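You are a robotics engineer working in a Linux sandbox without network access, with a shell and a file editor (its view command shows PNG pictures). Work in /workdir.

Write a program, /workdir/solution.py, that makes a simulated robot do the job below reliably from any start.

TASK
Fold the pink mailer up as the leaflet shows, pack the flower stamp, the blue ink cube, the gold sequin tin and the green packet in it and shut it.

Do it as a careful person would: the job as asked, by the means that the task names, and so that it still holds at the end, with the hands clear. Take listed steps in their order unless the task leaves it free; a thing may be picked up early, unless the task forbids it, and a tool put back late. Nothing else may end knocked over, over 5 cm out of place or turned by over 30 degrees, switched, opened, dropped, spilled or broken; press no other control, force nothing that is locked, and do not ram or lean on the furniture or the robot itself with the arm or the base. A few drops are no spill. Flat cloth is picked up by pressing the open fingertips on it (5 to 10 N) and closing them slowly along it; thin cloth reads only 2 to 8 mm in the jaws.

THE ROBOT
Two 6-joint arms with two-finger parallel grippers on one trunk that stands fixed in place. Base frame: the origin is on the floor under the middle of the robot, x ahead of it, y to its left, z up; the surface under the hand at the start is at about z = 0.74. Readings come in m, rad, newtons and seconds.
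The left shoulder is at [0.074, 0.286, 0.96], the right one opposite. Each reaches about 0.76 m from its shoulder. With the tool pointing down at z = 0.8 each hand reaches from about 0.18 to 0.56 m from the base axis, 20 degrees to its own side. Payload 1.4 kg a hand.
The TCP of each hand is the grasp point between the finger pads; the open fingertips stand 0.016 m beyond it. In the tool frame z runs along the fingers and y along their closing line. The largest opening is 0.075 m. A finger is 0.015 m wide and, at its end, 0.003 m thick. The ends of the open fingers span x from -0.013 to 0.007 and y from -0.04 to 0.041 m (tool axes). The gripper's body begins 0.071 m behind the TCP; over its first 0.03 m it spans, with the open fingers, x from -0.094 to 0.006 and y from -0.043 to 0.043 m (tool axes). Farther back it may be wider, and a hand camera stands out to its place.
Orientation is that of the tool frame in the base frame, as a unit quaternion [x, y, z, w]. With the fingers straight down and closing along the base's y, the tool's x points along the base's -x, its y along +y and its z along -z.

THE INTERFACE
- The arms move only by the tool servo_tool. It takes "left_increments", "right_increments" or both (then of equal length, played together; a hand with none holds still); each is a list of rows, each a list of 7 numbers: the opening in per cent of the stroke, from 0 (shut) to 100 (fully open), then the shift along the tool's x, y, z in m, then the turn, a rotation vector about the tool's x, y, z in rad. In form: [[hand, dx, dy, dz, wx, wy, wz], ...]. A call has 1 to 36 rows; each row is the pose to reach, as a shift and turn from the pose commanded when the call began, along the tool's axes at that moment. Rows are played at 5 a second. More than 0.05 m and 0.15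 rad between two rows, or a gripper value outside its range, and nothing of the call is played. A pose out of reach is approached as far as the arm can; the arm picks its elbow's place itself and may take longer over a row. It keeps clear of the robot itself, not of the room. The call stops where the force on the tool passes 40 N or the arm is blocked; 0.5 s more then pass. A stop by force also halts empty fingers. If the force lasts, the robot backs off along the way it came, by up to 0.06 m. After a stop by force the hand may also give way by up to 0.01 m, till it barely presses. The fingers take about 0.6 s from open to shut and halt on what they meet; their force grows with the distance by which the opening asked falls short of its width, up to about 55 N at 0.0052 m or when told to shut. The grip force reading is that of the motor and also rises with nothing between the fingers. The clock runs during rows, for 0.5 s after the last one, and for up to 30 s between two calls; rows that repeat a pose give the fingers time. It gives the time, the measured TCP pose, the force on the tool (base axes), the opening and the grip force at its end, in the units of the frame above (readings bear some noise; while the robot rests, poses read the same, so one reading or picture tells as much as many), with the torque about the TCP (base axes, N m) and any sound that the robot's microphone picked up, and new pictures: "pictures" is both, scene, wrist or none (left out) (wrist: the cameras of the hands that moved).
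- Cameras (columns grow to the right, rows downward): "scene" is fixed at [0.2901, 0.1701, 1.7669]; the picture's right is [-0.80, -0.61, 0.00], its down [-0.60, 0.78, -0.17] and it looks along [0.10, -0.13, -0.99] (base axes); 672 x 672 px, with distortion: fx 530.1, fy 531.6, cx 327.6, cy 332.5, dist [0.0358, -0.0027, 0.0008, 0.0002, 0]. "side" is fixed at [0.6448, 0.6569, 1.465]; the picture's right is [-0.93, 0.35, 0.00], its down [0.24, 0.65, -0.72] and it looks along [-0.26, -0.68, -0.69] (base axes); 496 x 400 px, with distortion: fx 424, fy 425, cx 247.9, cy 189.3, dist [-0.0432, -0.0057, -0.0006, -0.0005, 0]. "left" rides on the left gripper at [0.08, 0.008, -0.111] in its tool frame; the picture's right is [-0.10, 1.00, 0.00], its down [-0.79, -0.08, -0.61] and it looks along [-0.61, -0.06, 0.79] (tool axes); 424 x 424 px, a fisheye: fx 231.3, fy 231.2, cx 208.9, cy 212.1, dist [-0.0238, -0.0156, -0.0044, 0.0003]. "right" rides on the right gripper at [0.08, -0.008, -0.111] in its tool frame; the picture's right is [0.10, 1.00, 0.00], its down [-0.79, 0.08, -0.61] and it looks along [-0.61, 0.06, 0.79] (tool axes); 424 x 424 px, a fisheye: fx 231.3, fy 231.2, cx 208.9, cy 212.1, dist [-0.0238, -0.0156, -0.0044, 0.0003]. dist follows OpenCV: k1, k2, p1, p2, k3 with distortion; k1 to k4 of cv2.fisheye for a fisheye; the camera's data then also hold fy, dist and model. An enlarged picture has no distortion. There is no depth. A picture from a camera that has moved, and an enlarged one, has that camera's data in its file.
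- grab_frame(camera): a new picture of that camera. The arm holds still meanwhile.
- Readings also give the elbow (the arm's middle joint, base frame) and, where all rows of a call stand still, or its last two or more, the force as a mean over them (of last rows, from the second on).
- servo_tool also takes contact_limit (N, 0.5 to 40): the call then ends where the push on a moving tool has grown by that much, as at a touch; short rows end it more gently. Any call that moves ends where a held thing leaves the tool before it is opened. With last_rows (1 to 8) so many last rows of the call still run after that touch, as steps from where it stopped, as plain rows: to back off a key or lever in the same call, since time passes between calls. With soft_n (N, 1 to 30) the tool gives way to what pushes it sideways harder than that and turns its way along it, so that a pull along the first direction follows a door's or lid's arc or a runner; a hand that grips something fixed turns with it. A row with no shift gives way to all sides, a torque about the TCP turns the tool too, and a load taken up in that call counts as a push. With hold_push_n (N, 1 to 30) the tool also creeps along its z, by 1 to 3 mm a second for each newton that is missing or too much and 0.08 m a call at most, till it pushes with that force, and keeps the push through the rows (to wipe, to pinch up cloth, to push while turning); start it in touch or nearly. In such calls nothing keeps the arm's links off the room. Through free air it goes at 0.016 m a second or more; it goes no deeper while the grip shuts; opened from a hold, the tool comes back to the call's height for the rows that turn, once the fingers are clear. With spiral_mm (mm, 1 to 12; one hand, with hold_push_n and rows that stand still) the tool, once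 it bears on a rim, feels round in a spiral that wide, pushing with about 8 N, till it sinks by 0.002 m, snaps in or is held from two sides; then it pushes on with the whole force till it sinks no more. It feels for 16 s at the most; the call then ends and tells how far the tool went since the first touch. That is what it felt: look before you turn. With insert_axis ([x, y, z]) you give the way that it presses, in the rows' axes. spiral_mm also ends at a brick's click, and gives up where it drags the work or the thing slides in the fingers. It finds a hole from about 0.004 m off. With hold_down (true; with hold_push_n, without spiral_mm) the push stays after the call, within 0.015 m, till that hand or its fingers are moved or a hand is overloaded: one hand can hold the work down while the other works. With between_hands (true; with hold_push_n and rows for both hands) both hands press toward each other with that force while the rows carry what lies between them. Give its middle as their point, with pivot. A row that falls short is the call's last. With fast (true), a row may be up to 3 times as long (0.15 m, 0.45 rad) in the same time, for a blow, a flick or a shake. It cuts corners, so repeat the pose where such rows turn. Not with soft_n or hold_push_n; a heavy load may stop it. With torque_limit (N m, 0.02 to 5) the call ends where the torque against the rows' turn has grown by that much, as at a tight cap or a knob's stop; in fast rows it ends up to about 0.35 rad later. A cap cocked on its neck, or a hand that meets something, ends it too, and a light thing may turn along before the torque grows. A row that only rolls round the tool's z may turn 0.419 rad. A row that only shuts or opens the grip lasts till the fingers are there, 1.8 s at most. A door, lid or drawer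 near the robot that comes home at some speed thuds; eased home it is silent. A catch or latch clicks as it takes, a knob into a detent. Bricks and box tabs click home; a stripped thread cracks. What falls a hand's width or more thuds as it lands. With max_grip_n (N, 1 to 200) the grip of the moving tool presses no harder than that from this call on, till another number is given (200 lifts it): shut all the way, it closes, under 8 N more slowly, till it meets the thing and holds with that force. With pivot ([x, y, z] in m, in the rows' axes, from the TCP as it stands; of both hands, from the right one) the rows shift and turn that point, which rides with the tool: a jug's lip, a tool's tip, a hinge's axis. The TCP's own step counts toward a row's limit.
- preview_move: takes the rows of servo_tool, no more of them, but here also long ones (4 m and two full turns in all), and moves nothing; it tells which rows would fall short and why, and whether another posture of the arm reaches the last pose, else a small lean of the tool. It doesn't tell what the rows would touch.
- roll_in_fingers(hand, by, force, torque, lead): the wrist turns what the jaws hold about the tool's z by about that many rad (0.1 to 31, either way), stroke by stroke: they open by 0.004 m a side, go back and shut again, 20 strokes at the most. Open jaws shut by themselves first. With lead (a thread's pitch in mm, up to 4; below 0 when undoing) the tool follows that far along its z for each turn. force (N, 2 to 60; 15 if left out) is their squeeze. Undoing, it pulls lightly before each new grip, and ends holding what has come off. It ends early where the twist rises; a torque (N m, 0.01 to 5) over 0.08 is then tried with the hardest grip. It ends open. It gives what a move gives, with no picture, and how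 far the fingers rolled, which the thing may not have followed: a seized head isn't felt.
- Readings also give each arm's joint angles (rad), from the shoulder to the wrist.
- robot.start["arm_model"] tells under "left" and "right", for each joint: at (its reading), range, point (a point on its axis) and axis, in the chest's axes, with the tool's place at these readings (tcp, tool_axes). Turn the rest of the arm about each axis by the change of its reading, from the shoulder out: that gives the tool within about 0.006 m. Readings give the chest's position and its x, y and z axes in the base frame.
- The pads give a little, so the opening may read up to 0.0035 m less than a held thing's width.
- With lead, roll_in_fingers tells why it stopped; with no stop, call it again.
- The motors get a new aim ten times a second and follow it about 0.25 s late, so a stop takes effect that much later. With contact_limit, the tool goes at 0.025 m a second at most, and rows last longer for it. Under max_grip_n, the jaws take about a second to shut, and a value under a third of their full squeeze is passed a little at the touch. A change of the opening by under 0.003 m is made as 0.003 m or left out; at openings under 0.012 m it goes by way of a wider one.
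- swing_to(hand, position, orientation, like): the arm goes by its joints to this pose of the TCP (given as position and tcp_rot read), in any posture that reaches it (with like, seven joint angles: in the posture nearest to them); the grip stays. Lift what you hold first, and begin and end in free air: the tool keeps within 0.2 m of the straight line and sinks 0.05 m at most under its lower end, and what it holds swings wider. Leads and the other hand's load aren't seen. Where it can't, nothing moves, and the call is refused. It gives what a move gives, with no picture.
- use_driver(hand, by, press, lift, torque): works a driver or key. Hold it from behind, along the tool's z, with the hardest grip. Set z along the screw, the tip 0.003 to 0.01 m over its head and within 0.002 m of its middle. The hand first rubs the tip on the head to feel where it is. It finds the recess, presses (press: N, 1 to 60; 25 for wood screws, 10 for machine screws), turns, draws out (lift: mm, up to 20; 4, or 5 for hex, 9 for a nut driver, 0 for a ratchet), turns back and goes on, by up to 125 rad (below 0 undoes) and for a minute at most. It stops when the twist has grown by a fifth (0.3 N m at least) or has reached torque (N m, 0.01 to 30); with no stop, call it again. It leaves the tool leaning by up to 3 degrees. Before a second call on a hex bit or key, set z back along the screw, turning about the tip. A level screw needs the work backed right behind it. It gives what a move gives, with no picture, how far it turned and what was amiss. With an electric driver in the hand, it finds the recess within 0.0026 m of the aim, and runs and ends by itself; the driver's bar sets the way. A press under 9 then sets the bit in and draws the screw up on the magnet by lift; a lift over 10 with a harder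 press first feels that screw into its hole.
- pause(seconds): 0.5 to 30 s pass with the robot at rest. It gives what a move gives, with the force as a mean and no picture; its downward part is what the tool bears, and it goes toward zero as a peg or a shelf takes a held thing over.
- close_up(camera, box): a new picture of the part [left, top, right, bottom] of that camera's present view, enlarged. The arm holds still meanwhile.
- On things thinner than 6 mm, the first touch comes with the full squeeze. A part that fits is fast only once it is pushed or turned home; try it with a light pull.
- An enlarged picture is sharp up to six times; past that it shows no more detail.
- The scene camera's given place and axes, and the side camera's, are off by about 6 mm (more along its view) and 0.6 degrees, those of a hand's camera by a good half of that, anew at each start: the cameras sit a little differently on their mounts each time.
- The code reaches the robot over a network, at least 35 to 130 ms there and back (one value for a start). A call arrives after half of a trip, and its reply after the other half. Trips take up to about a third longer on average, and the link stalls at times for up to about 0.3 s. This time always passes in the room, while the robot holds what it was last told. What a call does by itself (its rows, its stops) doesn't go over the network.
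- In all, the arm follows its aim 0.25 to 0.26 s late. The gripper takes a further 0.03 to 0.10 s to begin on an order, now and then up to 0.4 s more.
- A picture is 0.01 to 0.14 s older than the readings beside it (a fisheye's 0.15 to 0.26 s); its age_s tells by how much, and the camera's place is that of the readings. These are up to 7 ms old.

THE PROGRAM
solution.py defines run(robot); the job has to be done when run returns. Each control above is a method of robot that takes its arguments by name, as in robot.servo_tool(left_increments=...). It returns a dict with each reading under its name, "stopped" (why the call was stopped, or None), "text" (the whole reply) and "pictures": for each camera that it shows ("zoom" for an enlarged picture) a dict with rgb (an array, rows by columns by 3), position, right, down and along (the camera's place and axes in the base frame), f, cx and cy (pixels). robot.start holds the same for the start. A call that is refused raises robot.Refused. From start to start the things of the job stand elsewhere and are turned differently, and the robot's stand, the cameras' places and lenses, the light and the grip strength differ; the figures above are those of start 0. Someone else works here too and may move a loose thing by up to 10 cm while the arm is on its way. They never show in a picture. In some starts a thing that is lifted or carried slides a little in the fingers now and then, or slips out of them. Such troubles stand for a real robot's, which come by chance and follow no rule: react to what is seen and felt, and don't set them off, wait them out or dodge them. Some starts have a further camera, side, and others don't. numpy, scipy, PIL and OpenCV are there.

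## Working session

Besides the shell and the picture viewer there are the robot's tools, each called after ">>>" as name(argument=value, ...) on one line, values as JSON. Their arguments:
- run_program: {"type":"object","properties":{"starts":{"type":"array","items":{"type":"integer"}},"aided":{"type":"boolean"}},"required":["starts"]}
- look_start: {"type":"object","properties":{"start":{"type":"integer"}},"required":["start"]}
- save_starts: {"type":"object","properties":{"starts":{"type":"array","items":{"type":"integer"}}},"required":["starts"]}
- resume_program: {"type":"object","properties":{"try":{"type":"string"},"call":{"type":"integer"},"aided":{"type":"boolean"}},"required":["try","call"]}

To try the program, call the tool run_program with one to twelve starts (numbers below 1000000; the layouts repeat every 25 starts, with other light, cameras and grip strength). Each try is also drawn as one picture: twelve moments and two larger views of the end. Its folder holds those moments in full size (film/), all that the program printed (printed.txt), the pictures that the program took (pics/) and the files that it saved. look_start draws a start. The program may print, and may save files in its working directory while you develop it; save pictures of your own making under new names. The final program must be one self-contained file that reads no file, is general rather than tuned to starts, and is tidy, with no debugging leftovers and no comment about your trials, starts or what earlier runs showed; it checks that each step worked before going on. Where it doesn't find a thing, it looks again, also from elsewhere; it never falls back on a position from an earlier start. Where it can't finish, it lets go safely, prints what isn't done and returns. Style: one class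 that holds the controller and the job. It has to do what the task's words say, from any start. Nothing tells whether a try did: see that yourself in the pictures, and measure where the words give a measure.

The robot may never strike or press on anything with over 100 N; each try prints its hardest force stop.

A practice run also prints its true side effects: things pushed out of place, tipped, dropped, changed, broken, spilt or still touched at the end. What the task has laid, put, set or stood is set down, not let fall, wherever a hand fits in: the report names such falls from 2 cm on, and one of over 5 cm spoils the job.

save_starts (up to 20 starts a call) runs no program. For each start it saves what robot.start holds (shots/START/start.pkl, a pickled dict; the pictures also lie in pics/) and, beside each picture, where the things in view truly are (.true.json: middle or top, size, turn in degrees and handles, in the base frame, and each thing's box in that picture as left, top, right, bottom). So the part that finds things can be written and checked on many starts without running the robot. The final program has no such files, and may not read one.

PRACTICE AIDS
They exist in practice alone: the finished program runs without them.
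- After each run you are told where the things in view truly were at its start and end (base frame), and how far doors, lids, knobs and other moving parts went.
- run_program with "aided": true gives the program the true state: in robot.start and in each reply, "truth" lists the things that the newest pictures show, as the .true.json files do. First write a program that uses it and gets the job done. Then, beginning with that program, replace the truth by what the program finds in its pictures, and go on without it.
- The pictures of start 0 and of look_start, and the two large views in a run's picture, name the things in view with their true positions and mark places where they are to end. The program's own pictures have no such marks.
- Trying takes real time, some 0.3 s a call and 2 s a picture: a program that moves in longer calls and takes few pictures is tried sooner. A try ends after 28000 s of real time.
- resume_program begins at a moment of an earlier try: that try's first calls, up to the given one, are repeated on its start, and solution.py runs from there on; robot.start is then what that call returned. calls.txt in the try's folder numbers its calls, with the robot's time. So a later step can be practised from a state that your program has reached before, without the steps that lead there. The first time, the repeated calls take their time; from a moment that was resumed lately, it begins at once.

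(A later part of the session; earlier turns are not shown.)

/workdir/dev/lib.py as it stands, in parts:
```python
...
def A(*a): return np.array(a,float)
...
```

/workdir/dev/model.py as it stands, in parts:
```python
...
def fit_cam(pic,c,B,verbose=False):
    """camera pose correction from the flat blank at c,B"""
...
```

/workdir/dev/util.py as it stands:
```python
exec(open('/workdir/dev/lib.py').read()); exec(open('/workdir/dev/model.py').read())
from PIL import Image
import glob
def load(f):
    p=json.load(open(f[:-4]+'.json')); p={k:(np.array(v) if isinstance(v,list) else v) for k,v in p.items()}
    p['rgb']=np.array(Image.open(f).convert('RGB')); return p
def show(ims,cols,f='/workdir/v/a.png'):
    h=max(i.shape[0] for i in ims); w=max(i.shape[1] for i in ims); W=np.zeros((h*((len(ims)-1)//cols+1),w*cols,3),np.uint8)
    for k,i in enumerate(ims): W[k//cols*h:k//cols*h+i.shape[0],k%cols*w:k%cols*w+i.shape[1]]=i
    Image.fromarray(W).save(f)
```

```bash
cd /workdir; cat > dev/kin.py <<'E'
def rod(v): return cv2.Rodrigues(np.asarray(v,float))[0]
def rvec(R): return Rot.from_matrix(R).as_rotvec()
class Kin:
    def __init__(s,m,chest):
        k=[0,1,3,4,5,6]
        s.at=np.array(m['at'])[k]; s.lim=np.array(m['range'])[k]; s.pt=np.array(m['point'])[k]+chest; s.ax=np.array(m['axis'])[k]
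        s.ax/=np.linalg.norm(s.ax,axis=1)[:,None]
        s.tcp=np.array(m['tcp'])+chest; s.R=Rot.from_matrix(np.array(m['tool_axes']).T).as_matrix()
    def fk(s,q,full=False):
        R=np.eye(3); t=np.zeros(3); P=[]; X=[]
        for p,a,d in zip(s.pt,s.ax,q-s.at):
            P.append(R@p+t); X.append(R@a); r=rod(a*d); t=t+R@(p-r@p); R=R@r
        if full: return R@s.tcp+t,R@s.R,np.array(P),np.array(X)
        return R@s.tcp+t,R@s.R
    def ik(s,p,R,q,margin=.03):
        q=np.array(q,float); lo,hi=s.lim[:,0]+margin,s.lim[:,1]-margin; lo[2]=.36
        for _ in range(40):
            p0,R0,P,X=s.fk(q,True); e=np.r_[p-p0,.2*cv2.Rodrigues(R@R0.T)[0].ravel()]
            if np.linalg.norm(e)<1e-4: break
            J=np.c_[np.cross(X,p0-P),.2*X].T
            dq=np.linalg.solve(J.T@J+1e-5*np.eye(6),J.T@e); q=np.clip(q+dq*min(1,.4/abs(dq).max()),lo,hi)
        return q,np.linalg.norm(e)
def qof(r,h): return np.delete(np.array(r[h+'_joint angles'],float),2)
E
echo "exec(open('/workdir/dev/kin.py').read())" >> dev/util.py
cat > /tmp/r.py <<'E'
exec(open('/workdir/dev/util.py').read())
from scipy.optimize import least_squares
for run in ['006_start9','006_start12']:
  c,B,am,data=pickle.load(open(f'runs/{run}/cal.pkl','rb'))
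  seen=False
  for h in('left','right'):
    K=Kin(am[h],A(0,0,.96)); rows=[]
    for i,(hh,r,pic) in enumerate(data):
        if hh!=h: continue
        if 'short' in r['text'] and not seen: print(r['text']); seen=True
        q=qof(r,h); p,R=K.fk(q); pr=np.array(r[h+'_position']); Rr=Rot.from_quat(r[h+'_tcp_rot']).as_matrix()
        x,n,res=fit_cam(pic,c,B)
        dR=rod(x[3:]); tcp=pic['position']+x[:3]+dR@(pr-pic['position'])
        print(i,h,np.round(q,2),'fk',np.round((p-pr)*1000,1),'cam',np.round(x[:3]*1000,1),np.round(np.degrees(x[3:]),1),'tcp',np.round((tcp-pr)*1000,1),n,round(res,2))
E
python3 /tmp/r.py; grep -n "STOP" runs/006*/printed.txt
```

```text
0 left [ 0.27  0.47  2.05  0.29  2.18 -0.15] fk [ 0.1 -0.1 -0.1] cam [-0.2  2.8  0.3] [-0.4  2.7  0.9] tcp [-4.1  4.  -5.2] 201 0.18
1 left [ 0.16  1.11  0.77  1.34  1.   -0.1 ] fk [-0.2 -0.   0.3] cam [1.2 3.8 5.9] [0.5 4.  1. ] tcp [-3.9  5.7  1.1] 260 0.18
2 left [ 0.13  0.12  2.41  0.03  1.53 -0.23] fk [0.2 0.5 0. ] cam [-3.3  3.  -2.6] [-0.9  3.8  1. ] tcp [-6.   4.1 -9.6] 273 0.18
3 left [0.32 0.33 2.02 0.58 1.25 1.15] fk [-0.1 -0.2 -0.3] cam [8.2 2.7 3.3] [0.8 3.9 1.4] tcp [-0.3  6.  -1.3] 299 0.18
4 left [-0.06  0.52  1.92  0.18  1.23  1.28] fk [ 0.1 -0.1  0.4] cam [ 7.4 -3.   2.9] [-1.4  4.2  1. ] tcp [-0.6 -4.  -4.3] 214 0.16
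5 left [0.63 0.63 1.48 0.87 1.91 1.15] fk [ 0.1 -0.4 -0.2] cam [ 2.3  4.1 -2. ] [1.5 2.7 1.3] tcp [-2.5  8.3 -5.5] 330 0.14
6 left [0.03 0.41 2.07 0.71 1.03 0.64] fk [ 0.3 -0.   0.2] cam [9.6 0.2 8.3] [-0.2  4.   1.3] tcp [1.6 1.1 4.3] 341 0.17
7 left [0.43 0.57 1.53 0.78 1.56 0.64] fk [ 0.1 -0.4  0.3] cam [1.3 3.6 3.1] [0.8 3.7 1.3] tcp [-4.8  7.3 -3.4] 261 0.21
8 left [ 0.2  -0.1   2.5   0.21  1.92  0.75] fk [ 0.1 -0.1 -0.2] cam [ 0.6 -1.7 -2.5] [-0.8  3.2  0.8] tcp [-2.9 -0.7 -9.6] 284 0.15
9 left [0.87 0.82 1.19 1.27 1.99 0.13] fk [-0.7 -0.1 -0.4] cam [4.2 8.4 3.2] [2.1 1.8 1.5] tcp [ 1.2 14.6  0.2] 329 0.12
10 left [ 0.87  0.87  1.13  1.21  1.83 -0.44] fk [ 0.1  0.3 -0.4] cam [ 6.2 11.9  3.4] [2.4 2.1 1.6] tcp [ 3.1 17.9  0.2] 312 0.14
11 left [ 0.59  0.11  2.35  0.21  2.21 -0.06] fk [-0.1  0.1 -0.4] cam [-0.1  9.1 -2.8] [0.7 2.7 0.6] tcp [-2.4 11.2 -8.9] 275 0.13
12 left [0.08 0.99 1.06 1.13 0.99 0.92] fk [ 0.1 -0.1 -0. ] cam [ 9.9 -0.   6.2] [-0.1  4.1  1.1] tcp [0.8 0.7 3.1] 335 0.17
13 left [-0.01  0.82  1.17  1.16  1.25 -0.84] fk [ 0.4 -0.4 -0.3] cam [-1.6  2.3  1.8] [-0.5  3.8  1.4] tcp [-5.2  2.6 -0.5] 327 0.11
14 left [ 0.45  0.77  1.23  0.78  1.15 -0.46] fk [ 0.3 -0.1  0.2] cam [-3.5 12.7 -0.8] [1.1 4.  1.1] tcp [-5.5 14.7 -6.4] 204 0.15
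15 left [ 0.31  0.65  1.66  0.4   0.94 -0.14] fk [ 0.2 -0.6 -0.1] cam [-3.   9.1  1.8] [0.7 4.6 0.8] tcp [-5.  10.6 -5.4] 199 0.16
16 left [ 0.46  0.34  2.05  0.67  1.86 -0.06] fk [0.1 0.3 0.1] cam [1.1 6.1 3.8] [0.7 2.8 1.6] tcp [-3.6  9.9 -0.7] 370 0.13
17 left [ 0.21  0.64  1.41  0.85  1.38 -0.8 ] fk [ 0.7 -0.5  0.9] cam [-2.2  7.4 -0.9] [0.1 3.9 1.3] tcp [-5.9  8.7 -4.5] 314 0.15
18 left [0.2  0.84 1.43 0.45 1.01 0.76] fk [-0.1 -0.2  0.1] cam [3.8 4.5 5.2] [0.1 4.8 1. ] tcp [-3.   6.2 -3.1] 148 0.17
19 left [ 0.52  0.94  1.    1.08  1.47 -0.13] fk [-0.4 -0.3 -0.1] cam [0.3 9.6 3.7] [1.6 3.6 1.5] tcp [-4.2 14.1 -2. ] 245 0.15
20 left [ 0.04  0.4   1.83  0.61  1.41 -0.35] fk [ 0.2  0.1 -0.1] cam [-2.5  2.3  1.4] [-0.9  3.9  1.3] tcp [-6.7  3.3 -4.3] 314 0.14
21 left [0.51 0.31 2.14 0.29 1.31 0.18] fk [ 0.   0.5 -0.3] cam [-0.9  9.5  2.7] [1.4 3.9 1. ] tcp [-4.6 12.8 -5.1] 264 0.18
t: 72.8
left_position: [0.2004, 0.4808, 0.9489]
left_tcp_rot: [-0.382, 0.924, -0.001, 0.002]
left_contact_force: [-0.2, -0.2, 0.0]
left_torque: [0.02, 0.0, 0.02]
left_finger_gap: 0.0749
left_grasp_force: 0.1
left_joint angles: [-0.892, 0.009, 0.0, 1.941, 1.19, 1.567, -0.108]
left_elbow: [0.0738, 0.3171, 1.2243]
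right_position: [0.4519, 0.0392, 0.8845]
right_tcp_rot: [-0.661, 0.737, 0.112, 0.09]
right_contact_force: [1.4, 1.7, 0.6]
right_torque: [-0.04, 0.01, -0.02]
right_finger_gap: 0.0151
right_grasp_force: 0.1
right_joint angles: [0.696, 1.196, 0.0, 0.323, 1.445, 1.342, -0.745]
right_elbow: [0.264, -0.129, 1.057]
right hand out of reach, approached as far as the arm can: row 16 (row 16: the arm can't take that pose from this posture; short by 0.021 m and 0.07 rad)
right joints allow a turn about the tool's z of: [0.0, -1.222]
chest position: [0.0002, 0.0, 0.9601]
chest axes: [[1.0, 0.0, 0.0], [0.0, 1.0, 0.0], [0.0, 0.0, 1.0]]
22 right [ 0.7   1.2   0.32  1.44  1.34 -0.74] fk [ 0.4 -0.2  0.2] cam [-7.6  2.2  2. ] [ 1.7 -1.  -1.3] tcp [-3.6  4.6  5.4] 362 0.11
23 right [0.75 0.44 1.88 0.45 1.77 1.4 ] fk [ 0.  -0.  -0.1] cam [4.  3.5 1.6] [ 0.9 -0.  -1.1] tcp [3.3 2.8 1.1] 280 0.11
24 right [0.72 0.78 1.32 0.81 1.32 1.33] fk [ 0.5 -0.4  0.1] cam [3.8 3.6 0.6] [ 0.5  0.  -1.1] tcp [3.7 3.3 0.5] 357 0.16
25 right [ 0.61  0.36  1.97  0.21  1.46 -0.11] fk [0.3 0.7 0.3] cam [-6.8  5.  -2.8] [ 1.1  0.3 -0.4] tcp [-6.3  5.2 -1.4] 386 0.12
26 right [ 1.    0.29  2.    0.42  1.4  -0.65] fk [0.  0.6 0.4] cam [-9.6 -0.5 -3.8] [ 0.5  0.6 -0.8] tcp [-8.7  0.1 -2.7] 327 0.11
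27 right [ 1.    0.95  0.94  1.17  1.92 -0.7 ] fk [ 0.5 -0.  -0.3] cam [-8.9 -1.4 -8.8] [ 1.   0.5 -1.2] tcp [-8.7  0.2 -7.8] 258 0.14
28 right [ 1.02  1.25  0.32  1.54  1.9  -0.38] fk [-0.3  0.3  0.1] cam [-5.7  2.3 -6.4] [ 1.3 -0.2 -0.7] tcp [-4.4  4.4 -4.7] 319 0.17
29 right [ 1.    1.26  0.3   1.54  1.91 -0.35] fk [-0.5  0.5 -0.1] cam [-8.4  3.1 -8.8] [ 0.9  0.4 -1.2] tcp [-7.9  4.1 -8. ] 329 0.16
30 right [ 0.98  1.25  0.3   1.54  1.86 -0.36] fk [-0.1  0.1  0.3] cam [-8.3  3.5 -8.3] [ 0.8  0.4 -1.2] tcp [-7.6  4.1 -7.6] 324 0.16
31 right [ 0.99  1.24  0.34  1.52  1.86 -0.37] fk [ 0.3 -0.4 -0.4] cam [-7.3  1.9 -8.4] [ 0.7  0.5 -1.4] tcp [-6.7  2.4 -7.9] 315 0.13
32 right [ 1.31  0.91  1.5   0.42  2.1  -0.12] fk [0.2 0.3 0. ] cam [-6.4  1.6 -7.4] [ 0.5  0.1 -0.9] tcp [-5.1  1.2 -6.7] 251 0.12
33 right [ 1.31  0.81  1.61  0.65  2.11 -0.15] fk [ 0.1 -0.1 -0. ] cam [ 7.9 23.7 -6.4] [-0.5  0.1 -3.9] tcp [12.5 18.5 -7.1] 263 0.17
34 right [1.03 1.37 0.31 1.42 1.99 0.23] fk [ 0.  -0.1  0.3] cam [12.9 30.2 -6.1] [ 2.1 -0.8 -2.6] tcp [16.1 29.3 -3.3] 303 0.16
35 right [ 1.14  0.79  1.45  0.92  1.42 -0.68] fk [0.2 0.1 0.3] cam [ 4.9 19.7 -4.4] [ 0.1 -0.2 -4.3] tcp [11.5 22.9 -4.4] 155 0.12
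36 right [ 0.74 -0.12  2.53  0.33  1.44 -1.89] fk [0.1 0.5 0.2] cam [-1.1 11.9 -5.4] [ 0.6  0.2 -3.6] tcp [ 3.2 16.3 -4.4] 380 0.14
37 right [0.7  0.49 1.97 0.5  1.34 0.35] fk [-0.  0. -0.] cam [ 7.  30.6 -1. ] [ 0.8 -0.1 -3.6] tcp [11.3 27.3  0.1] 238 0.13
38 right [ 0.81  0.12  2.41  0.4   1.63 -1.85] fk [0.2 0.1 0.3] cam [-0.8 11.9 -4.6] [ 0.8  0.1 -3.6] tcp [ 1.8 16.9 -3.8] 236 0.13
39 right [ 0.89  1.23  0.57  1.54  1.75 -0.13] fk [-0.1 -0.  -0.3] cam [ 6.8 21.6 -7. ] [ 1.2 -0.5 -2.6] tcp [ 9.8 22.4 -5.8] 277 0.18
40 right [ 0.3   0.92  1.23  1.12  1.21 -1.57] fk [0.2 0.4 0.1] cam [-7.1  7.5 -1.7] [ 0.7 -0.2 -3.9] tcp [ 0.4 11.4 -0.7] 249 0.11
41 right [ 0.36  1.25  0.34  1.51  1.42 -0.73] fk [ 0.1  0.4 -0. ] cam [-3.7 14.7 -1.1] [ 1.4 -1.3 -3.9] tcp [ 4.7 14.9  1.8] 326 0.13
42 right [ 0.36  0.77  1.64  0.81  0.88 -1.18] fk [0.4 0.7 0.2] cam [-5.1 13.9 -0.2] [ 0.6  0.1 -3.8] tcp [ 3.5 15.8  1.3] 329 0.12
43 right [ 0.39  1.2   0.71  1.53  1.33 -0.82] fk [-0.  -0.7 -0.3] cam [-6.4 14.5 -4. ] [ 1.4 -0.7 -4.5] tcp [ 2.  18.  -1.8] 182 0.14
0 left [ 0.49  0.7   1.67  0.42  2.16 -0.21] fk [-0.5  0.  -0.4] cam [-1.7  5.9  0.5] [-1.1  3.2 -2.6] tcp [-6.8 -0.6 -5.3] 229 0.16
t: 9.6
left_position: [0.5309, 0.0968, 0.8333]
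left_tcp_rot: [0.244, 0.967, -0.02, 0.07]
left_contact_force: [-1.3, 1.2, -0.8]
left_torque: [0.04, -0.02, 0.01]
left_finger_gap: 0.0406
left_grasp_force: 0.1
left_joint angles: [0.408, 1.285, 0.0, 0.358, 1.356, 1.553, -0.084]
left_elbow: [0.311, 0.191, 1.035]
left hand out of reach, approached as far as the arm can: row 6 (row 6: the arm can't take that pose from this posture; short by 0.004 m and 0.035 rad)
right_position: [0.247, -0.349, 0.9501]
right_tcp_rot: [0.0, 1.0, 0.001, -0.001]
right_contact_force: [0.9, 0.1, -0.1]
right_torque: [0.02, 0.06, 0.01]
right_finger_gap: 0.075
right_grasp_force: 0.0
right_joint angles: [-0.211, -0.127, 0.0, 2.063, 1.208, 1.569, -0.209]
right_elbow: [0.047, -0.297, 1.2221]
left joints allow a turn about the tool's z of: [1.92, -2.094]
chest position: [0.0001, 0.0001, 0.9601]
chest axes: [[1.0, 0.0, -0.0001], [0.0, 1.0, 0.0], [0.0001, 0.0, 1.0]]
1 left [ 0.41  1.28  0.36  1.36  1.55 -0.08] fk [-0.   0.4 -0.8] cam [-3.   6.9 -0.1] [-1.7  2.7 -2.3] tcp [-10.    0.9  -2.1] 311 0.15
2 left [ 0.44  0.29  2.48 -0.45  1.95 -0.62] fk [-0.2 -0.  -0.1] cam [-2.2  6.6 -3.4] [ 0.1  1.9 -3.7] tcp [-7.9 -0.5 -7.2] 354 0.22
3 left [0.6  0.58 1.91 0.33 1.84 1.08] fk [0.3 0.1 0.3] cam [-2.1  6.6  7. ] [-0.8  2.  -2.5] tcp [-3.1  0.6  2.7] 324 0.2
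4 left [ 0.19  0.44  1.92 -0.01  1.63  0.97] fk [ 0.1  0.  -0.1] cam [-7.1  5.1  5.6] [-0.4  1.  -3.4] tcp [-5.3 -2.4  3. ] 204 0.13
5 left [0.81 1.01 1.27 0.66 2.49 1.04] fk [-0.4 -0.4 -0.1] cam [-4.1  5.  -0.7] [ 0.2  3.4 -1.9] tcp [-3.1  0.9 -7.9] 243 0.16
6 left [0.36 0.51 1.99 0.45 1.57 0.66] fk [ 0.3 -0.3  0.1] cam [-1.   4.6  9. ] [-2.2  1.3 -2.2] tcp [-3.1 -2.7  6.6] 277 0.14
7 left [0.68 0.8  1.43 0.56 2.14 0.53] fk [-0.2 -0.2  0.1] cam [-3.8  4.9  1.7] [-0.2  2.9 -2.6] tcp [-5.9 -1.1 -4.7] 262 0.15
8 left [ 0.56  0.18  2.68 -0.62  2.36  0.29] fk [-0.5  0.1 -0.2] cam [-6.6  3.3 -1.7] [ 1.1  2.1 -3.6] tcp [-4.9 -5.5 -6.2] 249 0.19
9 left [0.97 1.55 0.41 1.57 2.62 0.29] fk [-0.   0.1 -0.4] cam [-3.3 42.1  3.4] [ 2.   4.4 -0.9] tcp [-8.8 42.7 -5.1] 263 0.22
10 left [ 0.96  1.57  0.38  1.4   2.51 -0.34] fk [-0.3 -0.  -0. ] cam [-5.3 46.8 -1.1] [ 0.9  3.4 -0.3] tcp [-11.9  48.   -6. ] 347 0.15
11 left [ 0.8   0.61  2.49 -0.92  2.62 -0.73] fk [ 0.   0.3 -0.2] cam [-0.2 27.  -3.9] [ 2.   2.3 -2.2] tcp [ -2.5  22.8 -10.5] 352 0.25
12 left [0.3  0.94 0.99 0.96 1.5  0.9 ] fk [ 0.1 -0.4  0. ] cam [-0.7 26.8  8.9] [-2.1  1.1 -1.5] tcp [-2.  20.8  6.5] 306 0.17
13 left [ 0.3   0.59  1.43  0.83  1.77 -0.9 ] fk [-0.4 -0.   0.2] cam [-6.  27.3 -3.5] [-2.1  2.2 -1.6] tcp [-11.9  21.8  -3.2] 380 0.18
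14 left [ 0.66  0.99  1.09  0.63  1.72 -0.62] fk [-0.3  0.6 -0.4] cam [-1.  31.7 -2.2] [-0.3  2.4 -2.1] tcp [-7.8 29.2 -4. ] 251 0.14
15 left [ 0.51  0.81  1.51  0.31  1.46 -0.38] fk [-0.5  0.1 -0.3] cam [-3.4 32.  -0.3] [-0.8  1.5 -2.1] tcp [-8.5 28.4 -0.7] 261 0.18
16 left [ 0.71  0.63  2.07  0.24  2.44 -0.2 ] fk [-0.1  0.  -0. ] cam [-3.9 25.  -0.9] [-0.3  3.6 -0.5] tcp [-8.8 23.6 -7.9] 260 0.22
17 left [ 0.49  0.61  1.56  0.54  1.93 -0.94] fk [-0.4 -0.6 -0.1] cam [-3.8 28.3 -3.3] [-0.8  2.6 -1.9] tcp [-10.6  24.9  -5.4] 372 0.18
18 left [0.37 0.9  1.28 0.38 1.48 0.49] fk [-0.4 -0.3 -0.4] cam [-5.6 28.5  5.1] [-0.8  1.1 -2.3] tcp [-7.8 22.8  3.3] 239 0.17
19 left [ 0.7   1.25  0.73  0.98  2.05 -0.2 ] fk [-0.3 -0.   0.1] cam [-0.4 29.  -0.6] [-0.6  3.3 -1.1] tcp [-6.7 26.1 -5.3] 248 0.18
20 left [ 0.38  0.32  2.01  0.24  1.9  -0.54] fk [-0.3  0.4 -0.8] cam [-6.5 26.  -2.3] [-0.9  2.2 -2.2] tcp [-11.2  20.8  -5.4] 312 0.2
21 left [ 0.66  0.59  2.03  0.05  1.96 -0.15] fk [-0.3  0.3 -0.6] cam [-5.7 30.9  0.4] [-0.   2.2 -2.1] tcp [-10.4  26.9  -3.6] 355 0.22
22 right [ 0.5   1.19  0.34  1.43  1.33 -0.82] fk [-0.5  0.1 -0.1] cam [-6.1 28.3 -0.8] [-1.  -0.3 -2. ] tcp [-2.  26.2 -2.7] 337 0.12
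23 right [0.48 0.42 1.94 0.39 1.74 1.3 ] fk [-0.5  0.1 -0.6] cam [ 3.6 26.5 -2.9] [-0.3 -0.5 -2.1] tcp [ 2.2 22.5 -1.8] 292 0.11
24 right [0.48 0.69 1.47 0.76 1.31 1.24] fk [ 0.4  0.1 -0.1] cam [ 2.5 28.1 -5.3] [-1.4 -0.  -2. ] tcp [ 2.1 22.8 -5. ] 374 0.17
25 right [ 0.34  0.43  1.89  0.22  1.4  -0.2 ] fk [-0.4 -0.2 -0.2] cam [-2.6 30.9 -2.3] [ 0.1  0.3 -1.9] tcp [-0.2 27.6 -2.7] 335 0.13
26 right [ 0.66  0.15  2.18  0.38  1.37 -0.75] fk [ 0.6 -0.1 -0.2] cam [-4.9 25.8 -1.4] [-0.5 -0.1 -1.9] tcp [-0.9 24.6 -2.3] 361 0.1
27 right [ 0.79  0.8   1.22  1.    1.92 -0.77] fk [0.  0.4 0.6] cam [-5.4 26.4 -3.2] [ 0.1 -1.4 -1.7] tcp [-0.8 25.6 -2.3] 334 0.16
28 right [0.82 1.16 0.45 1.52 1.86 0.06] fk [-0.6  0.5 -0.3] cam [-1.7 27.4 -5.1] [-0.4 -1.5 -1.1] tcp [ 1.8 25.  -3.4] 371 0.12
29 right [0.8  1.17 0.46 1.53 1.85 0.08] fk [-0.3  0.2 -0.2] cam [-3.4 30.  -5.6] [-0.5 -1.6 -1.4] tcp [ 0.3 27.2 -3.8] 388 0.13
30 right [0.51 0.9  0.97 0.83 0.95 0.05] fk [ 0.1 -0.5  0.1] cam [-3.6 30.3 -0.9] [-1.3  0.9 -1.5] tcp [-1.4 27.4 -4.5] 239 0.11
31 right [ 0.53  1.2   0.3   1.29  1.03 -0.11] fk [ 0.3 -0.4  0.1] cam [-3.6 28.8 -1. ] [-1.3  0.6 -1.9] tcp [-0.3 25.7 -4.1] 250 0.13
32 right [0.97 0.64 1.42 0.3  1.52 0.45] fk [0.4 0.1 0.2] cam [-5.5 27.4 -1.6] [-0.2  0.6 -1.7] tcp [-3.  24.5 -3. ] 210 0.12
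33 right [0.87 0.47 1.66 0.63 1.41 0.14] fk [ 0.2 -0.1 -0.4] cam [-4.5 27.6 -2.5] [-0.8 -0.5 -1.8] tcp [-0.8 24.6 -3.3] 264 0.14
34 right [0.8  1.13 0.3  1.34 1.47 0.71] fk [-0.3  0.4 -0. ] cam [-2.  29.5 -3.8] [-0.5 -0.7 -1.3] tcp [ 0.1 26.5 -3.1] 331 0.12
35 right [ 0.98  0.39  1.72  0.35  0.96 -0.21] fk [-0.1  0.1  0.1] cam [-5.2 22.4 -0.5] [-1.4  0.6 -1.8] tcp [-1.1 22.3 -3.9] 94 0.11
36 right [ 0.8   0.02  2.78 -0.61  1.25 -0.94] fk [-0.1 -0.1  0. ] cam [-4.8 23.1 -2.4] [ 0.1  1.1 -1.6] tcp [-1.3 23.3 -2. ] 223 0.1
37 right [ 0.67  0.44  2.32 -0.46  0.91  1.19] fk [ 0.3 -0.1  0.1] cam [-0.1 28.9 -2.3] [-0.9  1.  -1.6] tcp [ 1.2 25.4 -5.2] 301 0.12
38 right [ 0.83  0.18  2.53 -0.26  1.23 -1.03] fk [-0.1  0.  -0.7] cam [-4.5 22.  -1.5] [-0.5  0.5 -2. ] tcp [-0.4 22.4 -2.4] 221 0.13
39 right [0.67 1.21 0.34 1.46 1.01 0.36] fk [-0.4  0.7  0.6] cam [-2.6 30.3 -2.7] [-2.   0.  -1.3] tcp [-0.6 26.  -5.7] 248 0.14
40 right [ 0.33  0.8   2.08 -0.41  0.56 -0.14] fk [ 0.1 -0.  -0.2] cam [-0.2 21.   2.9] [-0.8  1.4 -1. ] tcp [ 2.4 20.3 -0.1] 290 0.17
41 right [0.21 0.9  1.51 0.48 0.74 0.22] fk [ 0.3 -0.4  0.2] cam [-4.4 33.8  0.1] [-1.5  1.2 -1.6] tcp [-3.  29.9 -4. ] 283 0.17
42 right [ 0.52  0.81  2.31 -1.23  0.74  0.64] fk [ 0.5 -0.6 -0.3] cam [ 19.1 -24.4 -17.1] [3.  0.6 4.1] tcp [ 11.6 -20.8 -12.1] 231 0.72
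43 right [0.3  1.02 1.48 0.66 0.46 0.01] fk [-0.4 -0.2 -0.7] cam [-3.9 31.9  0.4] [-2.2  1.2 -0.8] tcp [-3.2 29.5 -5.2] 281 0.18
runs/006_start12/printed.txt:24:STOPPED stopped in row 9 (left hand): the force on the tool passed its limit at 54 N (the readings are from after the stop); the commanded pose is now the measured one
runs/006_start12/printed.txt:49:STOPPED stopped in row 13 (right hand): the force on the tool passed its limit at 43 N (the readings are from after the stop); the commanded pose is now the measured one
runs/006_start9/printed.txt:37:STOPPED stopped in row 5 (right hand): the arm was blocked (arm near the robot's body); the commanded pose is now the measured one
```

```bash
cd /workdir; cat > /tmp/r.py <<'E'
exec(open('/workdir/dev/util.py').read())
from scipy.optimize import least_squares
def grav(K,q):
    p,R,P,X=K.fk(q,True)
    ms=[(1,1.5,(P[1]+P[2])/2),(2,1.0,(P[2]+P[3])/2),(3,.45,(P[3]+P[4])/2),(4,.4,P[4]),(5,.7,p+R@A(-.044,0,-.09))]
    return np.array([sum(m*np.cross(c-P[j],A(0,0,-9.81))@X[j] for k,m,c in ms if k>=j) for j in range(6)])
for run,h,idx,free in [('006_start9','left',range(22),0),('006_start9','right',range(22,33),0),('006_start12','left',range(11,22),1),('006_start12','right',range(22,40),1),('006_start12','left',range(0,9),0)]:
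    c,B,am,data=pickle.load(open(f'runs/{run}/cal.pkl','rb'))
    K=Kin(am[h],A(0,0,.96)); obs=[]
    for i in idx:
        hh,r,pic=data[i]; q=qof(r,h)
        x,n,res=fit_cam(pic,c,B)
        obs.append((q,pic,x,grav(K,q)))
    def res(v,mode):
        out=[]
        for q,pic,x,g in obs:
            p0,R0=K.fk(q); dq=v[:6].copy()
            if mode>0: dq+=v[15:21]*g
            if mode>1: dq+=v[21:27]*np.tanh(g/.1)
            p1,R1=K.fk(q+dq)
            cam=R0.T@(pic['position']-p0)+v[6:9]; dR=R1@rod(v[9:12])@R0.T; pc=p1+R1@cam
            Z=rod(A(0,0,v[14])); pc=Z@(pc-c)+c+A(v[12],v[13],0); dR=Z@dR
            out.append(np.r_[(pc-pic['position']-x[:3])*1000,np.degrees(rvec(dR@rod(x[3:]).T))*4])
        return np.array(out)
    pri=np.r_[[.03]*6,[.004]*3,[.007]*3,[.05 if free else .0005]*2,.1 if free else .005,[.02]*6,[.01]*6]
    for mode in(0,1,2):
        o=least_squares(lambda v:np.r_[res(v,mode).ravel(),v/pri],np.zeros(27)); v=o.x; e=res(v,mode)
        print(run,h,mode,'rms',np.round(e.std(0),2),'dq',np.round(np.degrees(v[:6]),2),'cam',np.round(v[6:9]*1000,1),np.round(np.degrees(v[9:12]),2),'\n    box',np.round(v[12:14]*1000,1),round(np.degrees(v[14]),2),'k',np.round(v[15:21]*1000,1),np.round(np.degrees(v[21:]),2))
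    print(np.round(np.c_[e,[g for q,pic,x,g in obs]],1)[:12])
E
python3 /tmp/r.py
```

```text
006_start9 left 0 rms [1.45 2.17 1.22 0.74 0.76 0.5 ] dq [-1.4   1.16 -1.16  3.43 -0.5   1.39] cam [ 3.7 -0.6 -0.5] [-0.05  0.06 -0.01] 
    box [ 4.8 -1.3] -1.31 k [0. 0. 0. 0. 0. 0.] [0. 0. 0. 0. 0. 0.]
006_start9 left 1 rms [1.32 2.18 1.09 0.85 0.67 0.48] dq [-1.39  1.58 -1.89  3.23 -0.48  1.42] cam [ 3.8 -0.5 -0.3] [-0.02  0.07 -0.02] 
    box [ 4.6 -1.2] -1.32 k [-0.  -0.7  2.   8.8  1.8  0. ] [0. 0. 0. 0. 0. 0.]
006_start9 left 2 rms [1.31 2.19 1.06 0.86 0.67 0.49] dq [-1.39  1.43 -1.73  3.03 -0.47  1.41] cam [ 3.9 -0.5 -0.3] [-0.02  0.08 -0.01] 
    box [ 4.6 -1.2] -1.31 k [ 0.  -0.7  2.1  7.6 14.   0. ] [ 0.    0.16 -0.19  0.24 -0.17  0.  ]
[[ 0.8  2.4 -0.5  1.2  0.5  0.8  0.   8.4  4.5  0.7 -0.3 -0. ]
 [-2.   1.   0.5 -0.5 -0.1  1.   0.  12.9  5.2  0.1  0.3  0. ]
 [ 1.2  1.4  1.7  1.2  1.   0.3  0.   5.8  4.8  1.   0.   0. ]
 [-1.  -1.4  0.5 -1.1  0.3 -0.6  0.   7.7  4.9  0.5  0.2  0. ]
 [ 0.3  4.8 -1.8 -0.  -0.5 -0.1  0.   9.3  5.1  0.9  0.2  0. ]
 [-0.7 -0.3  0.8 -1.2  0.2  0.4  0.  10.3  5.3  0.5 -0.2  0. ]
 [-1.2  1.5 -0.3 -0.1  0.2  0.1  0.   7.6  4.1  0.2  0.3 -0. ]
 [-0.8 -0.3 -0.7 -0.4 -0.5  0.2  0.  10.1  5.5  0.6  0.   0. ]
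 [ 0.4  3.3  2.3  1.6  1.5  0.9  0.   4.3  5.1  0.9 -0.2  0. ]
 [-3.1 -1.   0.3 -1.4  0.1 -0.   0.  11.3  5.   0.  -0.2 -0. ]
 [-4.3 -1.4 -0.2 -1.4 -0.2 -0.4  0.  11.7  5.1  0.1 -0.1 -0. ]
 [ 0.6 -2.   2.5  0.7  1.1  1.2  0.   5.8  4.9  0.8 -0.3  0. ]]
006_start9 right 0 rms [1.03 0.43 1.87 1.42 1.73 0.84] dq [-0.27 -0.35  1.17 -1.3  -0.66  0.67] cam [-1.5  6.9  0.6] [ 0.07 -0.1  -0.11] 
    box [-0.4 -0.4] -0.34 k [0. 0. 0. 0. 0. 0.] [0. 0. 0. 0. 0. 0.]
006_start9 right 1 rms [1.03 0.43 1.82 1.4  1.65 0.86] dq [-0.27 -0.01  2.2  -1.32 -0.64  0.65] cam [-1.5  6.9  0.6] [ 0.07 -0.08 -0.11] 
    box [-0.5 -0.5] -0.35 k [ 0.  -0.4 -3.6  0.6  7.8 -0.1] [0. 0. 0. 0. 0. 0.]
006_start9 right 2 rms [1.01 0.43 1.79 1.44 1.61 0.88] dq [-0.27 -0.02  2.1  -1.17 -0.64  0.66] cam [-1.5  6.9  0.7] [ 0.07 -0.09 -0.11] 
    box [-0.5 -0.5] -0.34 k [ -0.   -0.5  -4.    0.6 -10.1  -0.1] [-0.   -0.    0.23 -0.14  0.22 -0.01]
[[-0.2 -0.6 -4.6 -3.6  4.   1.   0.  13.3  5.4  0.5  0.1  0. ]
 [-0.   0.2 -0.5 -0.2  0.9  0.9  0.   8.8  5.2  0.8 -0.1  0. ]
 [ 1.7  0.5 -0.2  0.4  0.2  0.5  0.  11.4  5.4  0.6  0.1 -0. ]
 [-0.8  0.5  0.4 -0.9 -0.9 -1.5  0.   8.5  5.4  1.   0.   0. ]
 [-1.  -0.1 -1.1  1.2 -0.8 -0.5  0.   7.8  5.4  0.8  0.1  0. ]
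 [ 0.7  0.1  1.3  0.5 -1.3  0.5  0.  12.4  5.4  0.4 -0.2  0. ]
 [-1.3  0.4 -0.5 -0.9  1.6 -1.4  0.  13.3  5.2  0.3 -0.2  0. ]
 [ 1.6 -0.2  1.9  0.5 -0.8  0.4  0.  13.4  5.2  0.3 -0.2  0. ]
 [ 1.3 -0.4  1.8  1.3 -0.8  0.5  0.  13.3  5.2  0.3 -0.1  0. ]
 [ 0.3  1.1  1.9  1.3 -1.3  1.3  0.  13.3  5.2  0.3 -0.2  0. ]
 [-0.5  0.3 -0.1  1.7  1.7  0.4  0.  11.6  4.9  0.7 -0.3  0. ]]
006_start12 left 0 rms [0.87 1.43 0.59 0.88 0.75 0.7 ] dq [-0.33 -0.15  0.87  0.48 -2.85 -2.  ] cam [ 1.7 -5.9 -4.9] [ 0.08 -0.19  0.24] 
    box [ 5.5 27.1] 0.94 k [0. 0. 0. 0. 0. 0.] [0. 0. 0. 0. 0. 0.]
006_start12 left 1 rms [0.71 1.39 0.68 0.9  0.62 0.71] dq [-0.33 -0.25  0.6   0.1  -2.88 -2.05] cam [ 1.8 -6.  -5.2] [ 0.09 -0.19  0.25] 
    box [ 6.1 26.8] 0.96 k [-0.   0.   1.6  5.5 -3.2  0.1] [0. 0. 0. 0. 0. 0.]
006_start12 left 2 rms [0.71 1.39 0.68 0.9  0.62 0.7 ] dq [-0.33 -0.23  0.54  0.09 -2.88 -2.05] cam [ 1.8 -6.  -5.2] [ 0.09 -0.19  0.25] 
    box [ 6.1 26.8] 0.96 k [-0.   0.   1.6  5.5 -3.7  0.1] [-0.   -0.03  0.06  0.01  0.01  0.01]
[[-0.9  0.1  1.5 -1.6  1.2  1.2  0.   7.4  2.6  1.1 -0.3 -0. ]
 [ 0.4  0.1 -0.7  0.8  1.1 -0.3  0.  12.5  5.6  0.6  0.  -0. ]
 [ 1.1  1.4  0.1  1.3 -0.3 -0.5  0.  10.4  5.6  0.7 -0.1 -0. ]
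 [-0.3 -0.2  0.1 -1.3 -0.4  0.2  0.  12.9  5.7  0.8 -0.1 -0. ]
 [-1.4 -1.4  0.2 -0.8 -0.1 -0.2  0.  11.6  5.4  0.9  0.1 -0. ]
 [-0.5  0.7  0.6 -0.1  0.  -1.4  0.   8.7  3.7  0.5 -0.4 -0. ]
 [ 0.8  2.  -0.8 -0.  -0.1 -0.4  0.  10.5  5.6  0.8 -0.2 -0. ]
 [ 0.6  0.6 -0.6 -0.   0.7  0.7  0.  12.4  5.7  1.   0.  -0. ]
 [-0.2 -0.8  0.9 -0.4 -0.5 -0.8  0.  13.6  5.5  0.5 -0.2 -0. ]
 [-0.1  0.8 -0.5  1.1  0.3 -0.   0.   8.1  5.4  1.  -0.1 -0. ]
 [ 0.4 -3.3  0.3 -0.8  1.1  0.6  0.   9.1  4.4  0.9 -0.2 -0. ]]
006_start12 right 0 rms [0.81 1.03 0.64 0.77 0.54 0.86] dq [ 0.26  0.26  0.16 -0.34  1.5   2.13] cam [-1.2  0.4  0.9] [ 0.09 -0.11  0.11] 
    box [-2.2 24.9] 0.52 k [0. 0. 0. 0. 0. 0.] [0. 0. 0. 0. 0. 0.]
006_start12 right 1 rms [0.78 0.9  0.62 0.49 0.49 0.86] dq [ 0.26  0.18 -0.42 -0.54  1.43  2.11] cam [-1.3  0.4  1.3] [ 0.07 -0.11  0.11] 
    box [-2.2 24.9] 0.52 k [ 0.  -0.   2.1  5.6 16.   0. ] [0. 0. 0. 0. 0. 0.]
006_start12 right 2 rms [0.79 0.9  0.62 0.5  0.46 0.87] dq [ 0.26  0.16 -0.38 -0.49  1.43  2.11] cam [-1.3  0.4  1.3] [ 0.08 -0.11  0.11] 
    box [-2.2 24.9] 0.52 k [-0.  -0.   2.1  5.6 11.5  0. ] [ 0.    0.02 -0.04 -0.05  0.06  0.  ]
[[ 1.7 -0.2 -0.4 -0.4  0.2  1.2  0.  13.3  5.4  0.5  0.1 -0. ]
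 [-0.3 -0.2 -0.4 -0.2  0.1  1.2  0.   8.6  5.1  0.8 -0.1 -0. ]
 [-0.5  0.3 -0.2  0.2  0.   1.1  0.  10.8  5.3  0.6  0.1 -0. ]
 [ 0.3 -2.1  0.5 -1.   0.5 -0.3  0.   9.1  5.5  1.   0.1 -0. ]
 [ 0.2 -1.1  0.1 -0.5  0.5  0.1  0.   6.5  5.2  0.8  0.1 -0. ]
 [-0.2  0.1  0.1 -0.5  0.1  1.1  0.  11.5  5.4  0.4 -0.2  0. ]
 [-1.9  1.4  0.3  0.6 -0.3 -0.8  0.  13.1  5.2  0.3 -0.1  0. ]
 [ 0.1 -1.1  0.7  0.5 -0.1  0.3  0.  13.1  5.2  0.2 -0.1  0. ]
 [ 0.3 -0.8 -0.2 -0.1 -0.5 -0.6  0.  12.6  5.9  0.8  0.3 -0. ]
 [ 0.2  0.9 -0.2 -0.2 -0.3  1.   0.  13.5  5.5  0.7  0.3 -0. ]
 [ 0.7  0.7 -0.6  0.6 -0.3 -0.8  0.  11.3  6.1  1.2  0.  -0. ]
 [ 0.5 -0.2  0.1  0.2  0.6 -0.1  0.   9.5  5.6  0.8  0.1 -0. ]]
006_start12 left 0 rms [1.11 0.64 1.37 0.98 1.24 0.64] dq [-1.18  0.35  0.18  0.79 -2.79 -2.  ] cam [ 1.2 -5.8 -5. ] [ 0.45 -0.34  0.23] 
    box [-0.2  0.5] -0.74 k [0. 0. 0. 0. 0. 0.] [0. 0. 0. 0. 0. 0.]
006_start12 left 1 rms [1.11 0.61 0.92 0.96 0.82 0.64] dq [-1.16 -1.11  0.77  0.7  -2.8  -1.98] cam [ 1.4 -6.  -3.9] [ 0.46 -0.34  0.24] 
    box [0.  0.4] -0.74 k [ 0.   2.  -1.6  7.  -3.3  0. ] [0. 0. 0. 0. 0. 0.]
006_start12 left 2 rms [1.12 0.61 0.92 0.93 0.85 0.62] dq [-1.16 -1.02  0.71  0.62 -2.76 -1.99] cam [ 1.4 -6.  -3.8] [ 0.46 -0.34  0.24] 
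    box [0.  0.3] -0.73 k [ 0.   2.  -1.7  7.1 -8.4  0. ] [-0.   -0.11  0.08  0.07  0.14  0.  ]
[[-1.   0.2 -1.2  0.4  0.3 -0.1  0.  10.5  5.   0.7 -0.3 -0. ]
 [ 1.6 -0.5  0.8 -2.2 -1.8  0.4  0.  13.7  5.5  0.4  0.  -0. ]
 [-0.3 -0.1  1.5 -0.1  1.1  0.8  0.   6.6  4.1  1.2 -0.1 -0. ]
 [-1.3 -1.5  0.  -0.1  0.6 -0.2  0.   9.3  4.7  0.7 -0.1 -0. ]
 [ 1.2 -0.2 -0.6  0.7 -0.4  1.   0.   9.2  5.6  1.2 -0.  -0. ]
 [-0.6 -0.5  0.1  1.2  1.   0.   0.  12.2  5.   0.5 -0.4 -0. ]
 [-1.  -0.  -0.7  0.   0.1 -0.4  0.   8.6  4.4  0.5 -0.  -0. ]
 [-0.3  0.4 -0.  -0.3  0.7  0.   0.  11.5  5.3  0.7 -0.3 -0. ]
 [ 1.7  0.7  1.6 -0.9  0.6  1.6  0.   5.2  3.7  1.2 -0.2 -0. ]]
```

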